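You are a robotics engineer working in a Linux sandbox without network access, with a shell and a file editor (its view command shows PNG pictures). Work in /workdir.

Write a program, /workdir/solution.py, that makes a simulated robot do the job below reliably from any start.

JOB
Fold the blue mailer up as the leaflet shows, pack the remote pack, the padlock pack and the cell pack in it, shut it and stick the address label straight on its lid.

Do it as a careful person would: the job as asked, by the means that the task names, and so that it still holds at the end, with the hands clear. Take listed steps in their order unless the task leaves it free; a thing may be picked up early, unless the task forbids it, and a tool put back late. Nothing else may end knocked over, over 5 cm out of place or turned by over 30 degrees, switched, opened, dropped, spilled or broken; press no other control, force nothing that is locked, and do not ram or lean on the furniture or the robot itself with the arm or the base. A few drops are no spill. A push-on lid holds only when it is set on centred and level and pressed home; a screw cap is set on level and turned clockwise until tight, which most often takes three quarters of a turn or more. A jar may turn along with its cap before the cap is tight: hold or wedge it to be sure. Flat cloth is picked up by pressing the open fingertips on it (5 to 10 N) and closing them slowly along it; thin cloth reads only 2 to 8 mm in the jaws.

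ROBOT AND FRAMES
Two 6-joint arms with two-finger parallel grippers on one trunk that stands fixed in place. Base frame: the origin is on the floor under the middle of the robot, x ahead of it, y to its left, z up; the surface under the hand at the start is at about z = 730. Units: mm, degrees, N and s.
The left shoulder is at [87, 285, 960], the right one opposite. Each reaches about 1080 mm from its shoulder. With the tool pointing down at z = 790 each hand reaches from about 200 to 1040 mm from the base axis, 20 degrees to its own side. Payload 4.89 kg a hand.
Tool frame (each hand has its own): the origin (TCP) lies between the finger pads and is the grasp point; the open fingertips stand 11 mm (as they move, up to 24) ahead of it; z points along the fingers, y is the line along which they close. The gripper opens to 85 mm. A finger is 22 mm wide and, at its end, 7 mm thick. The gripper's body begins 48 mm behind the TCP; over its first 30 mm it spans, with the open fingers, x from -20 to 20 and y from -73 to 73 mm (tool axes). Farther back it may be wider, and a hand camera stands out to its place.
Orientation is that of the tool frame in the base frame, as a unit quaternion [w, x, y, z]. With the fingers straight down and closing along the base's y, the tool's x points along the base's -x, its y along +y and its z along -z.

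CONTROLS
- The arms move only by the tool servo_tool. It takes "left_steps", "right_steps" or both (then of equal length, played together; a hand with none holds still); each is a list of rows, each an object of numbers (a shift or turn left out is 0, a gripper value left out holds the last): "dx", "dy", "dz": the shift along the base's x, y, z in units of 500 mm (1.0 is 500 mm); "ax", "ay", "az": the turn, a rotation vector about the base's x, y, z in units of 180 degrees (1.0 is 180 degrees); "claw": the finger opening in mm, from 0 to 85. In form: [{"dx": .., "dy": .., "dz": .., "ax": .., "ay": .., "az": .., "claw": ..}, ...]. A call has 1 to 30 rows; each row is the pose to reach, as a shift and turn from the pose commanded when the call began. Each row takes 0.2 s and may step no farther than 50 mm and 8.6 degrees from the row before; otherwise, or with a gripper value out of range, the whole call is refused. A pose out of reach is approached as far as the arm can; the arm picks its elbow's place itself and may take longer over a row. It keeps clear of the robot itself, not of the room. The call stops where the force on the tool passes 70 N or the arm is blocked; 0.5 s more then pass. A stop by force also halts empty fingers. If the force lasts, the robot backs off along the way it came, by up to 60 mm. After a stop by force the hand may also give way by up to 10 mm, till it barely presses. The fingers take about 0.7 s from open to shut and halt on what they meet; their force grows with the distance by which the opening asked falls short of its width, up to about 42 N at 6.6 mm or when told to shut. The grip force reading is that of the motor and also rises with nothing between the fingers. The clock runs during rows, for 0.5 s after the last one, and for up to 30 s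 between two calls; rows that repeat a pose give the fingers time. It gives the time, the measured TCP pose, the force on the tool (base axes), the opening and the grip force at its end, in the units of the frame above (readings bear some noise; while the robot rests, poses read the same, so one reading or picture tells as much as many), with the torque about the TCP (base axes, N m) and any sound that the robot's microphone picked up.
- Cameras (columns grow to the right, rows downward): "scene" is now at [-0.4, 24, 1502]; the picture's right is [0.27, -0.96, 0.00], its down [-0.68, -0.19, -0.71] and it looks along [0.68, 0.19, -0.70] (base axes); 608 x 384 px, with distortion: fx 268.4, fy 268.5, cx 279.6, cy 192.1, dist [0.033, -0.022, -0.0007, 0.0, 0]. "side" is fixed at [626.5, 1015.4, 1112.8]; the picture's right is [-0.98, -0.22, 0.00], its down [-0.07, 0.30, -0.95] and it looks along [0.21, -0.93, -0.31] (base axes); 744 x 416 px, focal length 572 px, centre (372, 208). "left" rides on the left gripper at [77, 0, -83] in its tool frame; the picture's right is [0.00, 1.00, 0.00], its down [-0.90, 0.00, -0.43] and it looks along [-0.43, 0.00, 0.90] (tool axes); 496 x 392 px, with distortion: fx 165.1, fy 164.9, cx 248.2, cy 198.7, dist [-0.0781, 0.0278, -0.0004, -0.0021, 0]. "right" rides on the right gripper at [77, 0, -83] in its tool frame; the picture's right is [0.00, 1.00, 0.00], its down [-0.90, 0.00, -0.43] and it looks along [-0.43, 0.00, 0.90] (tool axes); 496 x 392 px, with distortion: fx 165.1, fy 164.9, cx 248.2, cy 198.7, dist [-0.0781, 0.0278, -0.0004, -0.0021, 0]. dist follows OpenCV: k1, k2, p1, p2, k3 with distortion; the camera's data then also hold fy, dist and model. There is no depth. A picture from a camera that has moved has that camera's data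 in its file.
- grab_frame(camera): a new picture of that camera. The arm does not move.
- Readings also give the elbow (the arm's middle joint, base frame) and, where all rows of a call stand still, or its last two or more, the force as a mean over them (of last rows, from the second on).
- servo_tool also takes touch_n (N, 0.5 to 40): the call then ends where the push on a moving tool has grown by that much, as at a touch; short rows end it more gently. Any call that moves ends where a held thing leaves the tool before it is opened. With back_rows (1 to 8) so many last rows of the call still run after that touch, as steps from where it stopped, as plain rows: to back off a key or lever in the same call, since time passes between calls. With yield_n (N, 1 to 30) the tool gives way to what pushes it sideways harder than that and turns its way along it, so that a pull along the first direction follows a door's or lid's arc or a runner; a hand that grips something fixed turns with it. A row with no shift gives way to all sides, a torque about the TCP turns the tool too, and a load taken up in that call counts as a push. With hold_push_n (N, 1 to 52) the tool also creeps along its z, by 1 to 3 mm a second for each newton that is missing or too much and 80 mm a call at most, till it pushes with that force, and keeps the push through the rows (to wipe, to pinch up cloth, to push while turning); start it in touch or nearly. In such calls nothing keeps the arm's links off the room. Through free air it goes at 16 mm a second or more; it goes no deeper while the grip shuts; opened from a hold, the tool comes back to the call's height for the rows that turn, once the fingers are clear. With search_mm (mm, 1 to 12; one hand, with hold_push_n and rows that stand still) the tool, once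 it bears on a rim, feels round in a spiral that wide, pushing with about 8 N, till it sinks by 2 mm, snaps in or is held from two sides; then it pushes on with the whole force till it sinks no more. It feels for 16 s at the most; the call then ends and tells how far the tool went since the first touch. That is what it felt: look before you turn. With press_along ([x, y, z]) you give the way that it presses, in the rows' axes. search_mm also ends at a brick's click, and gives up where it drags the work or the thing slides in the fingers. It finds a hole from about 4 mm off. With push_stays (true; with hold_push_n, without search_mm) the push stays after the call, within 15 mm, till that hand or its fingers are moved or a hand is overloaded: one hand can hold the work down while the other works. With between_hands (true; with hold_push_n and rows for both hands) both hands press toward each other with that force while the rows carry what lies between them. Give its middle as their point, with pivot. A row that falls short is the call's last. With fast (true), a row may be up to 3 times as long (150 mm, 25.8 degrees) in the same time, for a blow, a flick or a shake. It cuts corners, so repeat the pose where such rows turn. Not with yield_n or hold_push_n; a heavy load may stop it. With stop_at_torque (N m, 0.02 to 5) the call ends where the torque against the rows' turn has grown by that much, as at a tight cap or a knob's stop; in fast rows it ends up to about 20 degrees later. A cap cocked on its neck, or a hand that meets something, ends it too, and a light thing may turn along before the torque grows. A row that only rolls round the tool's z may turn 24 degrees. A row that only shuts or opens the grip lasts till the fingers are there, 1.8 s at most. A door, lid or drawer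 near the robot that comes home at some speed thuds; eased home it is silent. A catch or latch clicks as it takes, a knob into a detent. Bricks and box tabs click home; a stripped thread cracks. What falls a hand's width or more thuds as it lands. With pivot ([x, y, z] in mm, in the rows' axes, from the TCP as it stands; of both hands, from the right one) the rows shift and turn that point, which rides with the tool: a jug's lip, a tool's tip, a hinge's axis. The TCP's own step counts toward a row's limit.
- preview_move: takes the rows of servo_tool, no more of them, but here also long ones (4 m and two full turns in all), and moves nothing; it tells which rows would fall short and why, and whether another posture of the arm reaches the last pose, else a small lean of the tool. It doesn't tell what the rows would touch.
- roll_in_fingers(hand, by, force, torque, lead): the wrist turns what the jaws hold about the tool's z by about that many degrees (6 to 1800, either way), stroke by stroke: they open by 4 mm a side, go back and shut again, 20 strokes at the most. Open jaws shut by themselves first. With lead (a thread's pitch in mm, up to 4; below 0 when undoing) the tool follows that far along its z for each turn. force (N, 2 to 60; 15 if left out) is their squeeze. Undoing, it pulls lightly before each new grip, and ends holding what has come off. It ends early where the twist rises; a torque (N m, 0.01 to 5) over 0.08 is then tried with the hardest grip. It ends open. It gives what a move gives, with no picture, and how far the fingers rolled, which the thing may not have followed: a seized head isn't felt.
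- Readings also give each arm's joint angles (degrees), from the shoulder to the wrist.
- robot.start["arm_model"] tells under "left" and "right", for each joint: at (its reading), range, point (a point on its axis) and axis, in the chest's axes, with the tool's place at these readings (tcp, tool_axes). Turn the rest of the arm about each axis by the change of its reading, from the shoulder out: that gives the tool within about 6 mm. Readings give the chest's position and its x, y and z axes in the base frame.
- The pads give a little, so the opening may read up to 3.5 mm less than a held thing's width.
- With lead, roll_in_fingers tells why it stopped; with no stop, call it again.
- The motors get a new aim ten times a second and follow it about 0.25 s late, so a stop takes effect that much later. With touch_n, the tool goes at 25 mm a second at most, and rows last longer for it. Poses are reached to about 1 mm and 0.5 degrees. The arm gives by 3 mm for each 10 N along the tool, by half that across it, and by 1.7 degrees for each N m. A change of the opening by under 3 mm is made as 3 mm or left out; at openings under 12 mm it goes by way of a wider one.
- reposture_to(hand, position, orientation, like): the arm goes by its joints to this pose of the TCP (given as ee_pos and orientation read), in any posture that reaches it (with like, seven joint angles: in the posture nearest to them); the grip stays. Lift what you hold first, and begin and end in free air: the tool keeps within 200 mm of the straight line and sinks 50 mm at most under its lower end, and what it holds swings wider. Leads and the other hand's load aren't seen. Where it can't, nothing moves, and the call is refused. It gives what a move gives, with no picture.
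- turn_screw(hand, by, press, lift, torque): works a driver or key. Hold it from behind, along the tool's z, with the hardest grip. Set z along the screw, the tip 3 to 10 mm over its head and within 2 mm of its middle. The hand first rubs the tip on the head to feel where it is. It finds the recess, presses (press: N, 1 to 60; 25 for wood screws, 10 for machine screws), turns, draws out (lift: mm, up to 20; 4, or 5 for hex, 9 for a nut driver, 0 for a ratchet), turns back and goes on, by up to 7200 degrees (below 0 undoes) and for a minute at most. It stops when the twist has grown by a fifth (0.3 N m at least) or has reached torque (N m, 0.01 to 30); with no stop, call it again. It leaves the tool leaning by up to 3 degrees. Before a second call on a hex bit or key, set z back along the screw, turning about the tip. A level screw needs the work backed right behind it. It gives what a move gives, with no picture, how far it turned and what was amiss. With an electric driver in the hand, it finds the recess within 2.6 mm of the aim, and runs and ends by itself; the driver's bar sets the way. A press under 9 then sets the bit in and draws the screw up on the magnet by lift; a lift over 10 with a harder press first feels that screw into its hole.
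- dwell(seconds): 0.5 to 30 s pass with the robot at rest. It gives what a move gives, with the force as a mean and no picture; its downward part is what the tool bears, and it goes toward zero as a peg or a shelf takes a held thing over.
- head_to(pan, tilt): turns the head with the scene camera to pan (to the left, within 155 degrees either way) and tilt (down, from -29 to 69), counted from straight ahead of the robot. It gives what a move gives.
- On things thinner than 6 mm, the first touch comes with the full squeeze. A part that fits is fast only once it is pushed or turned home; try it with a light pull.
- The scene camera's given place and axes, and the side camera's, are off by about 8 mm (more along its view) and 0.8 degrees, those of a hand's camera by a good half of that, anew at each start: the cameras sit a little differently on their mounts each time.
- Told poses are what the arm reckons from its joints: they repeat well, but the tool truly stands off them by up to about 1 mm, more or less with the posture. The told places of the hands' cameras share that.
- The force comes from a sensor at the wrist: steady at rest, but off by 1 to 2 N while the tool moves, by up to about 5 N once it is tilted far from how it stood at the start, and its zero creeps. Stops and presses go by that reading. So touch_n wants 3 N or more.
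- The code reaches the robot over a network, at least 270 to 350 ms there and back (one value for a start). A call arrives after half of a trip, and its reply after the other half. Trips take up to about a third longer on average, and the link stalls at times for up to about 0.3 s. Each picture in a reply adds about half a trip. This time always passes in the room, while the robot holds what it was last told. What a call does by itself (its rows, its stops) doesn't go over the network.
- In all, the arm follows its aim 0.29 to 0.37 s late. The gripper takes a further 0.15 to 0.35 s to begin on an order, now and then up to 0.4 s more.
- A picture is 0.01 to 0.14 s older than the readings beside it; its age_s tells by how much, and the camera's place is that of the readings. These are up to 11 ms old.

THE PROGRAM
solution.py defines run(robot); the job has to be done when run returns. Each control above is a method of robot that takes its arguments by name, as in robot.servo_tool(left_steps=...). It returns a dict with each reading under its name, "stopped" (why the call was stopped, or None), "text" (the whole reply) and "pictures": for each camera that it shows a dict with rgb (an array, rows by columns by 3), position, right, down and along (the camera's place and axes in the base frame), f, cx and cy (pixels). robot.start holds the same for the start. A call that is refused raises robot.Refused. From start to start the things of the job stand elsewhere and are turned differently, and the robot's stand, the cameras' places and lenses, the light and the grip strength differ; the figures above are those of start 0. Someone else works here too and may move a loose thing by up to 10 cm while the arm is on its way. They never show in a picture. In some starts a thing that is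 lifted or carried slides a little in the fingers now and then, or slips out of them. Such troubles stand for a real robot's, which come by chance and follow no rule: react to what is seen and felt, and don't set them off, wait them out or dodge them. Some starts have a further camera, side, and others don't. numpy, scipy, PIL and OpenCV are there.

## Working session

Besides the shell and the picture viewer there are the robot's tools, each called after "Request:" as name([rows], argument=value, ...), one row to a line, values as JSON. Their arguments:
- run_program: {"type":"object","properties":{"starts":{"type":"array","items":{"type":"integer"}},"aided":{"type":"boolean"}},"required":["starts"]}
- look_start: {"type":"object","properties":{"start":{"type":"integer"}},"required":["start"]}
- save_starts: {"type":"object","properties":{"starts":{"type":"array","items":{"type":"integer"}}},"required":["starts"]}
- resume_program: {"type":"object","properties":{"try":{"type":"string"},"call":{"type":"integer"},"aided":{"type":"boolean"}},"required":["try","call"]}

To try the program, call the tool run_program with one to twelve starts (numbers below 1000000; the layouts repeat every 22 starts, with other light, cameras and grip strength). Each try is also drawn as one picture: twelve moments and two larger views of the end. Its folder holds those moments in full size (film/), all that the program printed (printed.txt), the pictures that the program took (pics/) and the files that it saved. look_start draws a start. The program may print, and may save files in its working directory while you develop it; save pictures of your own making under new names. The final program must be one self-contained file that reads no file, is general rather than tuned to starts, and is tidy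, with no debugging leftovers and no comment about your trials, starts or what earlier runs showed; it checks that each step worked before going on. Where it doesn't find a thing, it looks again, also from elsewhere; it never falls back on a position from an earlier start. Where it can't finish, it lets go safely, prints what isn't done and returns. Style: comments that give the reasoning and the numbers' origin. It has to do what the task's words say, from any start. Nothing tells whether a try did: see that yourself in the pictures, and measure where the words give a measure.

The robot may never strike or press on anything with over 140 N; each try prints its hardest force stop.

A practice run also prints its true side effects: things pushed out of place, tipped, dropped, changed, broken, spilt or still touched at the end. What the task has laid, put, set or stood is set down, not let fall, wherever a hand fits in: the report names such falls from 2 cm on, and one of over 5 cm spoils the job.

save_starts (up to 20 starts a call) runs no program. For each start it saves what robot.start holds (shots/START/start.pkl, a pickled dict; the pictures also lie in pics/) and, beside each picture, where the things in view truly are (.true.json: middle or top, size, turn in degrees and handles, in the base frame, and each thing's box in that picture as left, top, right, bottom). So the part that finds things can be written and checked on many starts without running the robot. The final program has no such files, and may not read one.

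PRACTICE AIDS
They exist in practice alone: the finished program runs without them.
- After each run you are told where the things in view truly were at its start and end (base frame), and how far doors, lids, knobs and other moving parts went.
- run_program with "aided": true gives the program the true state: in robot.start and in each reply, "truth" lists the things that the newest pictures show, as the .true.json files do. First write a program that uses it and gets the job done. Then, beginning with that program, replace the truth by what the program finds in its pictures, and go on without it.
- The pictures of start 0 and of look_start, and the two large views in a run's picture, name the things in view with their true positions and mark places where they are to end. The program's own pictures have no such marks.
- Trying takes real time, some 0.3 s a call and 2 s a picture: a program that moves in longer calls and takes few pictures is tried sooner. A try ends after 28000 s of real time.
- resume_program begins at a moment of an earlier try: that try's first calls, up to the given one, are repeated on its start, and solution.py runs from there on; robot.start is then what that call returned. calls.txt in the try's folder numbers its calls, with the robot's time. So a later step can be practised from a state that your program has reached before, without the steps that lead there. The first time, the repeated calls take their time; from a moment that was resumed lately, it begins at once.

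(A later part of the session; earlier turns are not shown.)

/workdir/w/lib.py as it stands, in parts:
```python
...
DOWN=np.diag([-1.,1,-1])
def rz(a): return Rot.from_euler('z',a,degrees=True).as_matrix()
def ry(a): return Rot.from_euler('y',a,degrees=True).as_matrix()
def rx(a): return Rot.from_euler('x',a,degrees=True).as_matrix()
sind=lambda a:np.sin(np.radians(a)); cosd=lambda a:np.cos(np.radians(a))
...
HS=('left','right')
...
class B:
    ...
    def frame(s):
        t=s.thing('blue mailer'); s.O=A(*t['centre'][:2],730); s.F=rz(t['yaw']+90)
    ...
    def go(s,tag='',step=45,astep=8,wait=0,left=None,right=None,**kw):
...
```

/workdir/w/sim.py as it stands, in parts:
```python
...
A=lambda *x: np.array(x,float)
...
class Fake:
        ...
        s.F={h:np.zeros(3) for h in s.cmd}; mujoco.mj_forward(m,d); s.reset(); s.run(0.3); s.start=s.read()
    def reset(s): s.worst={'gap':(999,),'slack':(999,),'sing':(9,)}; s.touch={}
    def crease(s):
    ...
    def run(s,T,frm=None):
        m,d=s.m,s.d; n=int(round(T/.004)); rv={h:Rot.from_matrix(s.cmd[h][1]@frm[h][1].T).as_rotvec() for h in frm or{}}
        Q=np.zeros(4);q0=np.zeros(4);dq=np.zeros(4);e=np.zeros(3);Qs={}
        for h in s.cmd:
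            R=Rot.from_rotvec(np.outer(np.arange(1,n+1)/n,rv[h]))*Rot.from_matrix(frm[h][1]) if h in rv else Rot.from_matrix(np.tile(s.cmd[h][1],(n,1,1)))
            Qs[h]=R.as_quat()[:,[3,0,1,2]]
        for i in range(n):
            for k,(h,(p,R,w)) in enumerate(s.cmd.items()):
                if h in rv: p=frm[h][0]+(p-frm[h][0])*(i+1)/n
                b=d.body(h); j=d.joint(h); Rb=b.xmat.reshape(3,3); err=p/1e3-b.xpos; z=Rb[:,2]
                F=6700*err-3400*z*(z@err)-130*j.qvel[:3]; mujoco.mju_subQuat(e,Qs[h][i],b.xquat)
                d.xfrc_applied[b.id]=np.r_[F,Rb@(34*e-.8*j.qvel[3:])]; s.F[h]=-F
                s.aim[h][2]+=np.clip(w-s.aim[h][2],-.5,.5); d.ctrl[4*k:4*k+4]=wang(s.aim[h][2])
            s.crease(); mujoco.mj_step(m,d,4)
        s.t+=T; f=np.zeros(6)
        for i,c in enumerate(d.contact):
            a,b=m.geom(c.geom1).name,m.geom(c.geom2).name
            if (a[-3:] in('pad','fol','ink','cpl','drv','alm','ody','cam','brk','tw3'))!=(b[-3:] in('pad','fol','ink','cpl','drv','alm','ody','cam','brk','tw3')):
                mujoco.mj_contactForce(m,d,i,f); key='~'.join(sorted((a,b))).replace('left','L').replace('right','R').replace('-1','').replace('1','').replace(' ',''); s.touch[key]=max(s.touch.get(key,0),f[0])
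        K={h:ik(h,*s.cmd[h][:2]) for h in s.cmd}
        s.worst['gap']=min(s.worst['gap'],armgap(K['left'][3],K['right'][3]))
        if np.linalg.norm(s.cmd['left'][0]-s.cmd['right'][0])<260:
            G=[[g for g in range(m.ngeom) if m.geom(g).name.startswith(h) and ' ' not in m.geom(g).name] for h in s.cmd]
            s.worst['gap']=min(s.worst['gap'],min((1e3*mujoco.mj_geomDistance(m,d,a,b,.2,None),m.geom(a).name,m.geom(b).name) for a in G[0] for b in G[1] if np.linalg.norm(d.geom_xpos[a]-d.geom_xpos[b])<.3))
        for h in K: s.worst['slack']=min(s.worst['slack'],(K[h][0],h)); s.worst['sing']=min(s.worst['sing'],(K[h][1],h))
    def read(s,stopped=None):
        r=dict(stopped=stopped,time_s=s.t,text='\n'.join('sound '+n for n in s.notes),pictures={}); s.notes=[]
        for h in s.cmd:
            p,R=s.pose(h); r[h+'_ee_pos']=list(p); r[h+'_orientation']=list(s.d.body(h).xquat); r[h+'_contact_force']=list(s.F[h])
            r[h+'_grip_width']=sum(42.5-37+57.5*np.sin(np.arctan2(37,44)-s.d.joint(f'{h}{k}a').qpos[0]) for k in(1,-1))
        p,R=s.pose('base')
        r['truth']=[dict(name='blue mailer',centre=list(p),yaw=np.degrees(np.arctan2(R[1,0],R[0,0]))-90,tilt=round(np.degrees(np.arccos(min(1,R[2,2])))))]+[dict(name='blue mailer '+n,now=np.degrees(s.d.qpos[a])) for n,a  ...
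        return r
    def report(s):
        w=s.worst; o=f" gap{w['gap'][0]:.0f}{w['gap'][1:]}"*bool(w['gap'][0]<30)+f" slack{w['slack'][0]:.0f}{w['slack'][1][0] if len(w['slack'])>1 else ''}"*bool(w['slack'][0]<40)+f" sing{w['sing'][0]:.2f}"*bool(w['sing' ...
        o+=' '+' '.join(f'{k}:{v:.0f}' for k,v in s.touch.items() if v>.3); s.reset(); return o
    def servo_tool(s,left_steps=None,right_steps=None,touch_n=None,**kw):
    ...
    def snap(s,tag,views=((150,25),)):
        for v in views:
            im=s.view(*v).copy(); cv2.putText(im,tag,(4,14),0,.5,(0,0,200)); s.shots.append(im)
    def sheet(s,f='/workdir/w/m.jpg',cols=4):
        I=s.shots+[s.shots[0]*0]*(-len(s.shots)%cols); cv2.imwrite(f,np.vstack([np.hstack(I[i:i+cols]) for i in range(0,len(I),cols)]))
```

View /workdir/w/m.jpg

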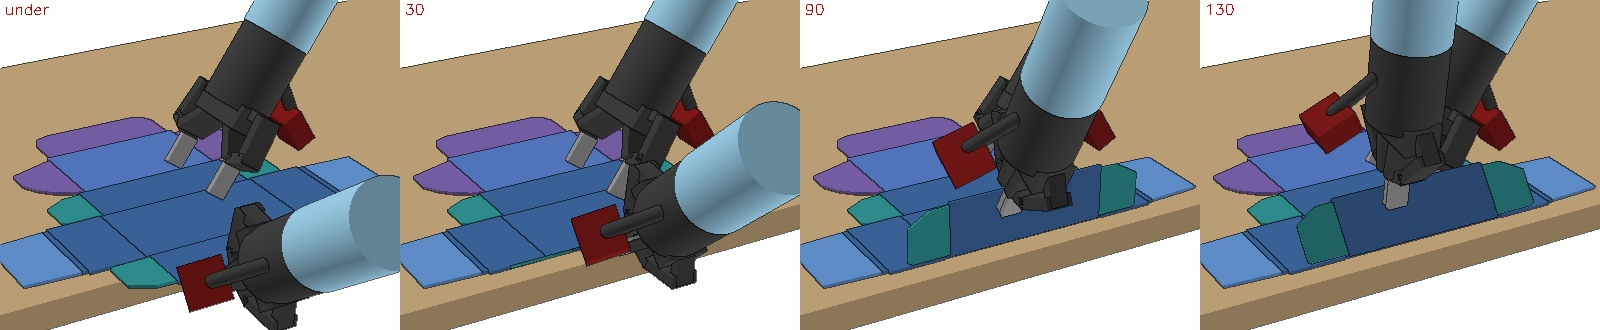

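```bash
cd /workdir/w; python3 - <<'E'
s=open('sim.py').read()
s=s.replace("for h in K: s.worst['slack']=","for h in K: s.worst['q7']=max(s.worst['q7'],abs(K[h][2])); s.worst['slack']=").replace("'sing':(9,)}","'sing':(9,),'q7':0}")
s=s.replace("        o+=' '+' '.join(f'{k}","        o+=f\" q7={w['q7']:.0f}\"*bool(w['q7']>150)+' '+' '.join(f'{k}")
open('sim.py','w').write(s)
E
cat > ch.py <<'E'
from lib import *
def ori(z,x):
    z=A(*z);z/=np.linalg.norm(z);x=A(*x);x-=z*(z@x);x/=np.linalg.norm(x);return np.c_[x,np.cross(z,x),z]
MI=np.diag([1.,-1,1])
class C(B):
    def S(b,s,p,R,w=None,at=(0,0,0)):
        return b.T(p,R,w,at) if s>0 else b.T(MI@A(*p),MI@R@MI,w,MI@A(*at))
    def mv(b,s,tag,way,other=None,**kw):
        a,o=HS if s>0 else HS[::-1]
        return b.go(tag,**{a:way,o:other},**kw)
    def hold(b,s,u,v,w=40,tilt=35,deep=7):
        "the hand of side -s presses, for work on side s"
        R=rx(tilt)@rz(90)@DOWN; P=lambda z:b.S(s,(u,v,z),R,w,(11,0,0))
        b.mv(-s,'',[P(90),P(9)]); b.mv(-s,'hold',P(3-deep),step=4,wait=1)
    def front(b):
        T=b.T; v=45; at=(0,7,0)
        def Q(a,r=48):
            t=np.interp(a,[0,60,100,130],[55,45,30,20])
            return T((-51.4-r*cosd(a)-1.5*sind(a),v,1.5+r*sind(a)-1.5*cosd(a)),rx(-np.interp(a,[0,90],[0,15]))@ry(-t)@rz(-90)@DOWN,0,at)
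        R=ry(-55)@rz(-90)@DOWN
        b.go(left=[T((-140,v,60),R,0,at),T((-135,v,-20),R,0,at)]); b.go('under',left=Q(-20))
        b.go('front',left=[Q(x) for x in range(-20,131,10)],step=10,wait=2); b.snap('front')
        b.go('off',left=[Q(x) for x in range(130,50,-10)]+[T((-100,v+30,90),ry(-40)@rz(-90)@DOWN,0,at)])
    def ear(b,s,k,e=30):
        "k=-1 front, +1 back"
        R=ori((0,-cosd(e),-sind(e)),(0,0,1)); W=56; hh=38   # tool y = -u
        def P(r,n,w=W,back=0,z=0):   # inner finger's pad corner r outward of the ear's crease, n inside the wall
            return b.S(s,(k*(51.4+8-n),89.8+r,hh+z),R,w,(11,k*(w/2+back),0))
        b.mv(s,'',[P(70,-25,back=7,z=50),P(70,-25,back=7),P(34,-20,back=7)]); b.snap('ear0')
        b.mv(s,'ear90',[P(35*cosd(a)+1.5*sind(a),35*sind(a)+10*np.sin(np.radians(min(180,a*2))),back=7*(a<85)) for a in range(0,91,15)],step=8); b.snap('ear90')
        b.mv(s,'ear130',[P(-8,34),P(-18,28),P(-24,22)],step=8); b.snap('ear130')
        b.mv(s,'ear160',[P(-26,w/2-4,w) for w in(44,30,18,10)],step=8,wait=3); b.snap('ear160')
        b.mv(s,'',[P(-26,w/2-4,w) for w in(30,56)],wait=2)
        b.mv(s,'earoff',[P(-5,30),P(60,30),P(60,30,z=60)])
    def side(b,s,u=25):
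        R0=rz(180)@DOWN if 0 else DOWN    # camera toward the robot, tool y = +v
        def P(v,z,t,w=0,back=7,u=u): return b.S(s,(u,v,z),rx(-t)@R0,w,(0,-w/2-back,0))
        b.mv(s,'',[P(235,80,0),P(229,6,0)]); b.mv(s,'down',P(228,-.4,0),step=3)
        b.mv(s,'edge',P(222.5,-.4,0),step=2,wait=1)
        def E(a,r): return 93.4+r*cosd(a)+1.5*sind(a),1.2+r*sind(a)-1.5*cosd(a)
        b.mv(s,'lift',[P(*E(a,129-a*.05),t) for a,t in((3,0),(6,5),(10,15),(15,28),(20,40))],step=4,astep=4,wait=1); b.snap('lift')
        b.mv(s,'under',[P(*E(a,r),t) for a,r,t in((22,122,45),(24,114,45))],step=4,wait=1)
        b.mv(s,'up',[P(*E(a,112),45,u=u*(90-a)/60) for a in range(30,91,10)],step=12,wait=1); b.snap('up')
        def I(x,r=45):
            c=A(93.4-6.6*sind(x/2),64.5+6.6*cosd(x/2)); return c+r*A(-sind(x),cosd(x))+1.5*A(cosd(x),sind(x))
        b.mv(s,'x50',[P(*I(x),45,u=0) for x in(10,20,30,40,50)],step=10,wait=1); b.snap('x50')
        def two(x,z1):
            p=I(x); d=p-A(95,z1); return P(*p,np.degrees(np.arctan2(d[1],-d[0])),np.linalg.norm(d),0,0)
        b.mv(s,'two',[P(*I(55),45,w,0,0) for w in(10,20,30,40,50)]+[two(60,46)],wait=2); b.snap('two')
        b.mv(s,'x90',[two(x,46) for x in(70,80,90)],step=5,astep=4,wait=1); b.snap('x90')
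        b.mv(s,'x135',[two(x,z) for x,z in((100,44),(110,41),(120,37),(135,33))],step=5,astep=4,wait=1); b.snap('x135')
        for w in (30,20,14,9,0):
            b.mv(s,f'w{w}',P(95-max(w,9.6),32,0,w,0,0) if w>9 else b.S(s,(0,90.1,32),R0,w),wait=3)
        b.snap('shut')
        b.mv(s,'open',b.S(s,(0,90.1,32),R0,30),wait=3)
        b.mv(s,'away',b.S(s,(0,90.1,110),R0,30))
E
cat > t1.py <<'E'
from ch import *; from sim import *
r=Fake(); b=C(r); b.frame(); T=b.T
b.hold(1,20,-35)
b.front(); b.ear(1,-1); b.side(1)
r.sheet()
E
python3 t1.py
```

```text
#2 hold L(-150,200,259)F(0,0,0)w85 R(20,-26,9)F(0,8,30)w40 M(0,0,2)y0  base~Rpad:8
#4 under L(-100,45,-22)F(0,0,0)w0 R(20,-27,9)F(0,3,28)w41 M(0,0,2)y0  base~Rpad:8
#5 front L(-33,46,43)F(-21,6,18)w-2 R(23,-29,9)F(22,-5,26)w41 M(8,-1,2)y-6 f=105 gap0('leftpalm', 'right1link') base~Rpad:25 frontwall~Lpad:32 frontwall~Rcpl:21
#6 off L(-105,75,86)F(0,0,0)w-0 R(21,-28,9)F(5,-3,27)w40 M(8,-1,2)y-6 f=54 gap0('left1drv', 'right1fol') base~Rpad:21 frontwall~Lpad:24 frontwall~Rcpl:19
#8 ear90 L(-52,97,29)F(0,2,1)w56 R(20,-28,9)F(1,-1,27)w41 M(8,-1,2)y-6 LfE=95 f=64 sing0.37 q7=179 base~Rpad:9 Lfrontear~Lpad:2
#9 ear130 L(-65,72,29)F(2,2,2)w56 R(20,-28,9)F(0,-1,27)w41 M(7,-1,2)y-6 LfE=149 f=46 base~Rpad:7 Lfrontear~Lpad:3
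#10 ear160 L(-60,69,32)F(19,-6,17)w17 R(19,-27,9)F(-8,4,29)w41 M(5,0,2)y-5 LfE=181 f=63 base~Rpad:19 Lfrontear~Lpad:3 frontwall~Lpad:40
#12 earoff L(-57,155,88)F(0,0,0)w56 R(19,-28,9)F(-3,2,28)w41 M(5,-1,2)y-5 LfE=102 f=55 base~Rpad:16 frontwall~Lpad:2 Lfrontear~Lpad:3
#14 down L(25,235,0)F(0,0,1)w-0 R(20,-28,9)F(-1,1,28)w41 M(5,-1,2)y-5 LfE=102 f=55 base~Rpad:8 Lpad~table:1
#15 edge L(25,230,0)F(0,3,1)w-0 R(20,-28,9)F(-1,0,28)w41 M(5,-1,2)y-5 LfE=102 f=55 base~Rpad:7 Linnerwall~Lpad:3 Lpad~table:1
#16 lift L(25,220,39)F(0,1,-1)w-0 R(20,-28,9)F(0,0,27)w41 M(5,-1,2)y-5 LI=6 LO=14 LT=7 LfE=102 f=55 base~Rpad:7 Linnerwall~Lpad:5
#17 under L(25,203,41)F(0,1,0)w-0 R(20,-28,9)F(0,0,27)w41 M(5,-1,2)y-5 LI=6 LO=20 LT=6 LfE=102 f=55 base~Rpad:7 Linnerwall~Lpad:1
#18 up L(0,100,108)F(0,1,0)w-0 R(20,-28,9)F(0,0,27)w41 M(5,-1,2)y-5 LI=4 LO=86 LT=5 LfE=102 f=55 gap0('left1pad', 'right1pad') base~Rpad:7 Linnerwall~Lpad:2
#19 x50 L(0,62,96)F(0,1,1)w-0 R(20,-28,9)F(0,0,27)w41 M(5,-1,2)y-5 LI=5 LO=107 LT=6 LfE=117 f=54 gap0('left-1link', 'right1fol') base~Rpad:7 Linnerwall~Lpad:2
#20 two L(0,74,70)F(0,1,1)w65 R(20,-28,9)F(0,0,27)w41 M(5,-1,2)y-5 LI=6 LO=111 LT=7 LfE=122 f=51 gap0('left-1cpl', 'right1link') base~Rpad:7 Linnerwall~Lpad:2
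#21 x90 L(0,70,59)F(0,1,2)w57 R(20,-28,9)F(0,0,27)w41 M(5,-1,2)y-5 LI=6 LO=124 LT=8 LfE=138 f=38 gap0('left-1fol', 'right1pad') base~Rpad:7 Linnerwall~Lpad:3
#22 x135 L(0,75,38)F(0,3,12)w41 R(20,-28,9)F(0,-1,27)w41 M(5,-1,1)y-5 LO=141 LfE=149 f=17 gap0('left-1fol', 'right1link') base~Rpad:7 Linnerwall~Lpad:7 Lwalltop~Lpad:9 Louterwall~Lpad:15
#23 w30 L(0,80,35)F(0,4,9)w30 R(20,-28,9)F(0,-1,27)w41 M(5,-1,1)y-5 LO=138 LfE=150 f=22 gap0('left-1drv', 'right1link') base~Rpad:7 Louterwall~Lpad:9
#24 w20 L(0,85,33)F(0,3,4)w20 R(20,-28,9)F(0,-1,27)w41 M(5,-1,2)y-5 LO=130 LfE=147 f=33 gap0('left-1cpl', 'right1fol') base~Rpad:7 Louterwall~Lpad:5
#25 w14 L(0,88,33)F(0,3,4)w14 R(20,-28,9)F(0,-1,27)w41 M(5,-1,2)y-5 LO=123 LfE=136 f=39 base~Rpad:7 Louterwall~Lpad:4
#26 w9 L(0,90,33)F(0,2,3)w9 R(20,-28,9)F(0,-1,27)w41 M(5,-1,2)y-5 LO=118 LT=3 LfE=127 f=45 gap0('left-1cpl', 'right1fol') base~Rpad:7 Louterwall~Lpad:3
#27 w0 L(0,90,32)F(0,1,1)w0 R(20,-28,9)F(0,-1,27)w41 M(5,-1,2)y-5 LI=6 LO=113 LT=7 LfE=123 f=48 base~Rpad:7 Linnerwall~Lcpl:1
#28 open L(0,91,33)F(0,4,3)w30 R(20,-28,9)F(0,-1,27)w41 M(5,-1,2)y-5 LO=130 LfE=146 f=33 gap0('left-1cpl', 'right1link') base~Rpad:8 Louterwall~Lpad:6
#29 away L(0,90,110)F(0,0,0)w30 R(20,-28,9)F(0,-1,27)w41 M(5,-1,2)y-5 LI=2 LO=102 LT=3 LfE=109 f=53 gap0('left-1fol', 'right1link') base~Rpad:7 Linnerwall~Lfol:1 Linnerwall~Lpad:1
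```

View /workdir/w/m.jpg

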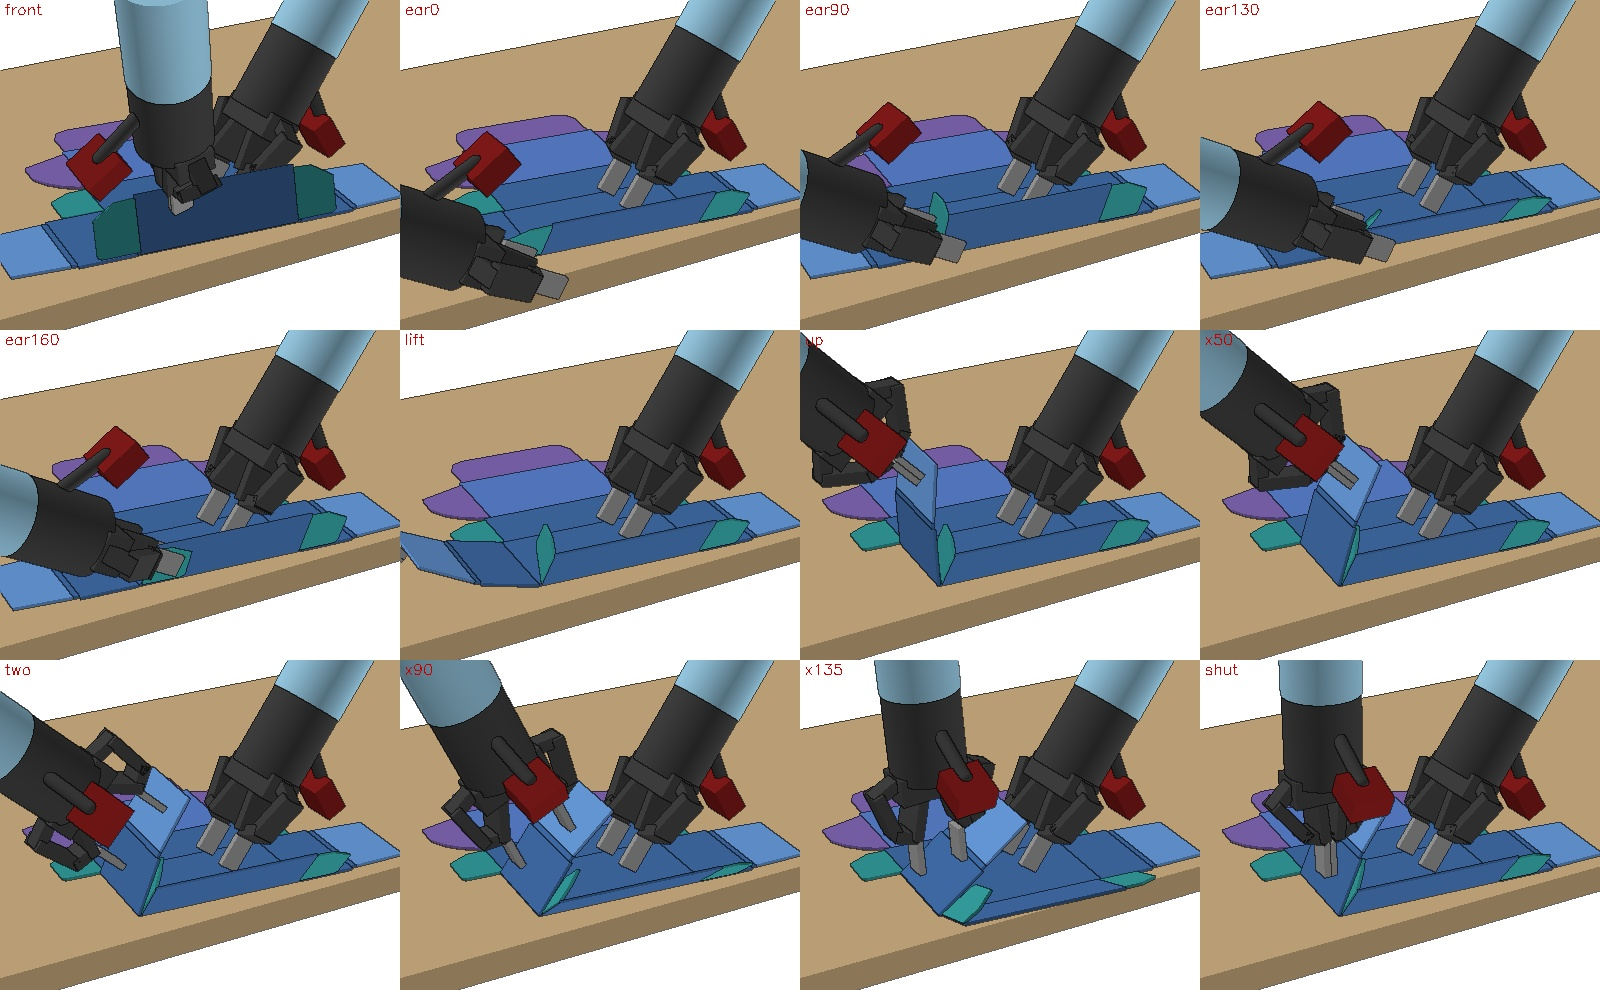

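```bash
cd /workdir; ls; ls w runs; nproc; free -g
```

```text
pics
runs
shots
solution.py
start0
w
runs:
003_start2
004_start2
005_start2
006_start2
007_start2
008_start2
009_start2
010_start2

w:
__pycache__
ch.py
last
leaf.png
lg
lib.py
lib0.py
m.jpg
mont.py
ortho.py
parts.py
sides.png
sim.py
summ.py
t1.py
2
               total        used        free      shared  buff/cache   available
Mem:               3           0           3           0           0           3
Swap:              0           0           0
```

```bash
cd /workdir; cat w/lib.py; echo ------; cat w/ch.py; echo -----; cat w/t1.py; echo ------; cat solution.py
```

```text
import numpy as np, time, json, pickle
from scipy.spatial.transform import Rotation as Rot
np.set_printoptions(precision=1,suppress=True,linewidth=200)
A=lambda *x: np.array(x,float)
def q2R(q): return Rot.from_quat([q[1],q[2],q[3],q[0]]).as_matrix()
def R2q(R):
    x,y,z,w=Rot.from_matrix(R).as_quat(); return [float(w),float(x),float(y),float(z)]
DOWN=np.diag([-1.,1,-1])
def rz(a): return Rot.from_euler('z',a,degrees=True).as_matrix()
def ry(a): return Rot.from_euler('y',a,degrees=True).as_matrix()
def rx(a): return Rot.from_euler('x',a,degrees=True).as_matrix()
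sind=lambda a:np.sin(np.radians(a)); cosd=lambda a:np.cos(np.radians(a))
def reach(w): return 11+np.sqrt(57.5**2-(37-(85-w)/2)**2)-44
HS=('left','right')
SHORT={'left':'L','right':'R','front':'f','back':'b','ear':'E','wall':'','outer':'O','inner':'I','top':'T','lid':'lid','wing':'W'}
class B:
    def __init__(s,robot):
        s.r=robot; s.last=robot.start; s.n=0
        s.cmd={}; s.claw={}
        for h in HS: s.sync(h); s.claw[h]=float(np.clip(round(s.last[h+'_grip_width']),0,85))
        s.O=A(0,0,730); s.F=np.eye(3)
    def sync(s,h): s.cmd[h]=(np.array(s.last[h+'_ee_pos'],float),q2R(s.last[h+'_orientation']))
    def thing(s,n):
        for t in s.last.get('truth',[]):
            if t['name']==n: return t
    def frame(s):
        t=s.thing('blue mailer'); s.O=A(*t['centre'][:2],730); s.F=rz(t['yaw']+90)
    def T(s,p,R,w=None,at=(0,0,0)):
        "tool pose with the point `at` (from the middle of the fingertips' ends, tool axes) at p; all in the mailer frame"
        R=s.F@R; return (s.O+s.F@A(*p)-R@(A(*at)+A(0,0,reach(w or 0))),R,w)
    def tip(s,h):
        R=q2R(s.last[h+'_orientation'])
        return s.F.T@(np.array(s.last[h+'_ee_pos'])+R[:,2]*reach(min(85,max(0,s.last[h+'_grip_width'])))-s.O)
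    def log(s,tag=''):
        r=s.last; o=f"#{s.n} {tag}"; V=lambda v,d=1:'('+','.join(f'{x:.{d}f}' for x in v)+')'
        for h in HS: o+=f" {h[0].upper()}{V(s.tip(h),0)}F{V(s.F.T@np.array(r[h+'_contact_force']),0)}w{r[h+'_grip_width']:.0f}"
        if r.get('stopped'): o+=' STOP:'+str(r['stopped'])[11:90]
        for l in r['text'].split('\n'):
            if any(k in l for k in('sound','heard','short','click')): o+=' |'+l[:150]
        m=s.thing('blue mailer')
        if m: o+=f" M{V(s.F.T@(np.array(m['centre'])-s.O),0)}y{m['yaw']+90:.0f} "+(f"t{m['tilt']} " if m['tilt'] else '')+' '.join(sorted(''.join(SHORT.get(x,x) for x in t['name'].split()[2:])+f"={t['now']:.0f}" for t in r['truth'] if 'now' in t and t['name'].startswith('blue') and abs(t['now'])>1.5))
        if type(s.r).__name__=='Fake': print(o.replace('-0,','0,').replace('-0)','0)')+s.r.report())
        else: open('log.txt','a').write(o.replace('-0,','0,').replace('-0)','0)')+'\n')
    def snap(s,tag,views=((150,25),),cam=None):
        if type(s.r).__name__=='Fake': s.r.snap(tag,views)
        elif cam: s.pic(cam)
    def go(s,tag='',step=45,astep=8,wait=0,left=None,right=None,**kw):
        tg={h:(v if isinstance(v,list) else [v]) for h,v in(('left',left),('right',right)) if v is not None}
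        m=max(len(v) for v in tg.values())
        for v in tg.values(): v+= [v[-1]]*(m-len(v))
        cur={h:(*s.cmd[h],s.claw[h]) for h in tg}; rows={h:[] for h in tg}
        for k in range(m):
            n=1
            for h in tg:
                p,R=tg[h][k][:2]
                n=max(n,int(np.ceil(np.linalg.norm(p-cur[h][0])/step)),int(np.ceil(np.degrees(Rot.from_matrix(R@cur[h][1].T).magnitude())/astep)))
            for h in tg:
                p,R,w=tg[h][k]; p0,R0,w0=cur[h]; w=w0 if w is None else w; rv=Rot.from_matrix(R@R0.T).as_rotvec()
                for j in range(1,n+1): rows[h].append((p0+(p-p0)*j/n,Rot.from_rotvec(rv*j/n).as_matrix()@R0,w))
                cur[h]=(p,R,w)
        for h in tg: rows[h]+=[rows[h][-1]]*wait
        N=len(rows[h])
        for i in range(0,N,30):
            a={}
            for h in tg:
                p0,R0=s.cmd[h]; a[h+'_steps']=[]
                for p,R,w in rows[h][i:i+30]:
                    d=(p-p0)/500; v=Rot.from_matrix(R@R0.T).as_rotvec()/np.pi
                    a[h+'_steps'].append(dict(zip(('dx','dy','dz','ax','ay','az','claw'),map(float,(*d,*v,w)))))
            s.last=s.r.servo_tool(**a,**kw); s.n+=1
            for h in tg:
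                p,R,w=rows[h][min(N,i+30)-1]; s.cmd[h]=(p,R); s.claw[h]=w
                if s.last['stopped'] or 'hold_push_n' in kw or 'yield_n' in kw or np.linalg.norm(p-s.last[h+'_ee_pos'])>15: s.sync(h)
            if s.last['stopped']:
                for h in HS: s.sync(h)
                break
        if tag: s.log(tag)
        return s.last
    def pic(s,cam='side'):
        r=s.r.grab_frame(camera=cam); s.n+=1
        if 'truth' in r: s.last=dict(s.last,truth=r['truth'])
        return r['pictures'][cam]
    def dwell(s,t,tag=''):
        s.last=s.r.dwell(seconds=t); s.n+=1
        if tag: s.log(tag)
------
from lib import *
def ori(z,x):
    z=A(*z);z/=np.linalg.norm(z);x=A(*x);x-=z*(z@x);x/=np.linalg.norm(x);return np.c_[x,np.cross(z,x),z]
MI=np.diag([1.,-1,1])
class C(B):
    def S(b,s,p,R,w=None,at=(0,0,0)):
        return b.T(p,R,w,at) if s>0 else b.T(MI@A(*p),MI@R@MI,w,MI@A(*at))
    def mv(b,s,tag,way,other=None,**kw):
        a,o=HS if s>0 else HS[::-1]
        return b.go(tag,**{a:way,o:other},**kw)
    def hold(b,s,u,v,w=40,tilt=35,deep=7):
        "the hand of side -s presses, for work on side s"
        R=rx(tilt)@rz(90)@DOWN; P=lambda z:b.S(s,(u,v,z),R,w,(11,0,0))
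        b.mv(-s,'',[P(90),P(9)]); b.mv(-s,'hold',P(3-deep),step=4,wait=1)
    def front(b):
        T=b.T; v=45; at=(0,7,0)
        def Q(a,r=48):
            t=np.interp(a,[0,60,100,130],[55,45,30,20])
            return T((-51.4-r*cosd(a)-1.5*sind(a),v,1.5+r*sind(a)-1.5*cosd(a)),rx(-np.interp(a,[0,90],[0,15]))@ry(-t)@rz(-90)@DOWN,0,at)
        R=ry(-55)@rz(-90)@DOWN
        b.go(left=[T((-140,v,60),R,0,at),T((-135,v,-20),R,0,at)]); b.go('under',left=Q(-20))
        b.go('front',left=[Q(x) for x in range(-20,131,10)],step=10,wait=2); b.snap('front')
        b.go('off',left=[Q(x) for x in range(130,50,-10)]+[T((-100,v+30,90),ry(-40)@rz(-90)@DOWN,0,at)])
    def ear(b,s,k,e=30):
        "k=-1 front, +1 back"
        R=ori((0,-cosd(e),-sind(e)),(0,0,1)); W=56; hh=38   # tool y = -u
        def P(r,n,w=W,back=0,z=0):   # inner finger's pad corner r outward of the ear's crease, n inside the wall
            return b.S(s,(k*(51.4+8-n),89.8+r,hh+z),R,w,(11,k*(w/2+back),0))
        b.mv(s,'',[P(70,-25,back=7,z=50),P(70,-25,back=7),P(34,-20,back=7)]); b.snap('ear0')
        b.mv(s,'ear90',[P(35*cosd(a)+1.5*sind(a),35*sind(a)+10*np.sin(np.radians(min(180,a*2))),back=7*(a<85)) for a in range(0,91,15)],step=8); b.snap('ear90')
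        b.mv(s,'ear130',[P(-8,34),P(-18,28),P(-24,22)],step=8); b.snap('ear130')
        b.mv(s,'ear160',[P(-26,w/2-4,w) for w in(44,30,18,10)],step=8,wait=3); b.snap('ear160')
        b.mv(s,'',[P(-26,w/2-4,w) for w in(30,56)],wait=2)
        b.mv(s,'earoff',[P(-5,30),P(60,30),P(60,30,z=60)])
    def side(b,s,u=25):
        R0=rz(180)@DOWN if 0 else DOWN    # camera toward the robot, tool y = +v
        def P(v,z,t,w=0,back=7,u=u): return b.S(s,(u,v,z),rx(-t)@R0,w,(0,-w/2-back,0))
        b.mv(s,'',[P(235,80,0),P(229,6,0)]); b.mv(s,'down',P(228,-.4,0),step=3)
        b.mv(s,'edge',P(222.5,-.4,0),step=2,wait=1)
        def E(a,r): return 93.4+r*cosd(a)+1.5*sind(a),1.2+r*sind(a)-1.5*cosd(a)
        b.mv(s,'lift',[P(*E(a,129-a*.05),t) for a,t in((3,0),(6,5),(10,15),(15,28),(20,40))],step=4,astep=4,wait=1); b.snap('lift')
        b.mv(s,'under',[P(*E(a,r),t) for a,r,t in((22,122,45),(24,114,45))],step=4,wait=1)
        b.mv(s,'up',[P(*E(a,112),45,u=u*(90-a)/60) for a in range(30,91,10)],step=12,wait=1); b.snap('up')
        def I(x,r=45):
            c=A(93.4-6.6*sind(x/2),64.5+6.6*cosd(x/2)); return c+r*A(-sind(x),cosd(x))+1.5*A(cosd(x),sind(x))
        b.mv(s,'x50',[P(*I(x),45,u=0) for x in(10,20,30,40,50)],step=10,wait=1); b.snap('x50')
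        def two(x,z1):
            p=I(x); d=p-A(95,z1); return P(*p,np.degrees(np.arctan2(d[1],-d[0])),np.linalg.norm(d),0,0)
        b.mv(s,'two',[P(*I(55),45,w,0,0) for w in(10,20,30,40,50)]+[two(60,46)],wait=2); b.snap('two')
        b.mv(s,'x90',[two(x,46) for x in(70,80,90)],step=5,astep=4,wait=1); b.snap('x90')
        b.mv(s,'x135',[two(x,z) for x,z in((100,44),(110,41),(120,37),(135,33))],step=5,astep=4,wait=1); b.snap('x135')
        for w in (30,20,14,9,0):
            b.mv(s,f'w{w}',P(95-max(w,9.6),32,0,w,0,0) if w>9 else b.S(s,(0,90.1,32),R0,w),wait=3)
        b.snap('shut')
        b.mv(s,'open',b.S(s,(0,90.1,32),R0,30),wait=3)
        b.mv(s,'away',b.S(s,(0,90.1,110),R0,30))
-----
from ch import *; from sim import *
r=Fake(); b=C(r); b.frame(); T=b.T
b.hold(1,20,-35)
b.front(); b.ear(1,-1); b.side(1)
r.sheet()
------
import sys; sys.path.insert(0,'/workdir/w')
from lib import *
def run(robot):
    b=B(robot); b.frame(); T=b.T
    RR=rx(35)@rz(90)@DOWN      # right hand leans to the right
    b.go(right=T((70,-30,100),RR,85),left=T((-220,40,150),ry(-50)@rz(-90)@DOWN,0))
    b.go(right=T((70,-30,14),RR,85))
    b.go('press',right=T((70,-30,2),RR,85),step=2,wait=2)
    b.go('drag',right=T((-20,0,2),RR,85),left=T((-260,70,100),ry(-50)@rz(-90)@DOWN,0),step=10,wait=2)
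    b.frame(); p=b.tip('right')
    b.go('press',right=T((p[0],p[1],-4),RR,85),step=2,wait=2)
    v=25; at=(0,7,0)
    def Q(a,r=45):
        t=np.interp(a,[0,60,100,130],[55,45,25,10])
        return T((-51.4-r*cosd(a)-1.3*sind(a),v,1+r*sind(a)-1.3*cosd(a)),ry(-t)@rz(-90)@DOWN,0,at)
    b.go(left=T((-135,v,-18),ry(-55)@rz(-90)@DOWN,0,at))
    b.go('under',left=Q(-20),wait=2); b.pic()
    cur=-20
    for a in (-10,-5,0,5,10,15,20,30,45,60,90,110,130,150,170):
        b.go(f'to{a}',left=[Q(x) for x in range(cur,a+1,5)],step=8,wait=3); cur=a
        if a in(90,130,170): b.pic()
        if a>=20:
            for d in (15,30,45,60,75,90):
                c=max(a-d,-20)
                b.go(f' off{c}',left=[Q(x) for x in range(cur,c-1,-5)],step=8,wait=3); cur=c
                if np.linalg.norm(b.last['left_contact_force'])<0 or c==-20: break
    b.dwell(5,'dw'); b.dwell(20,'dw')
```

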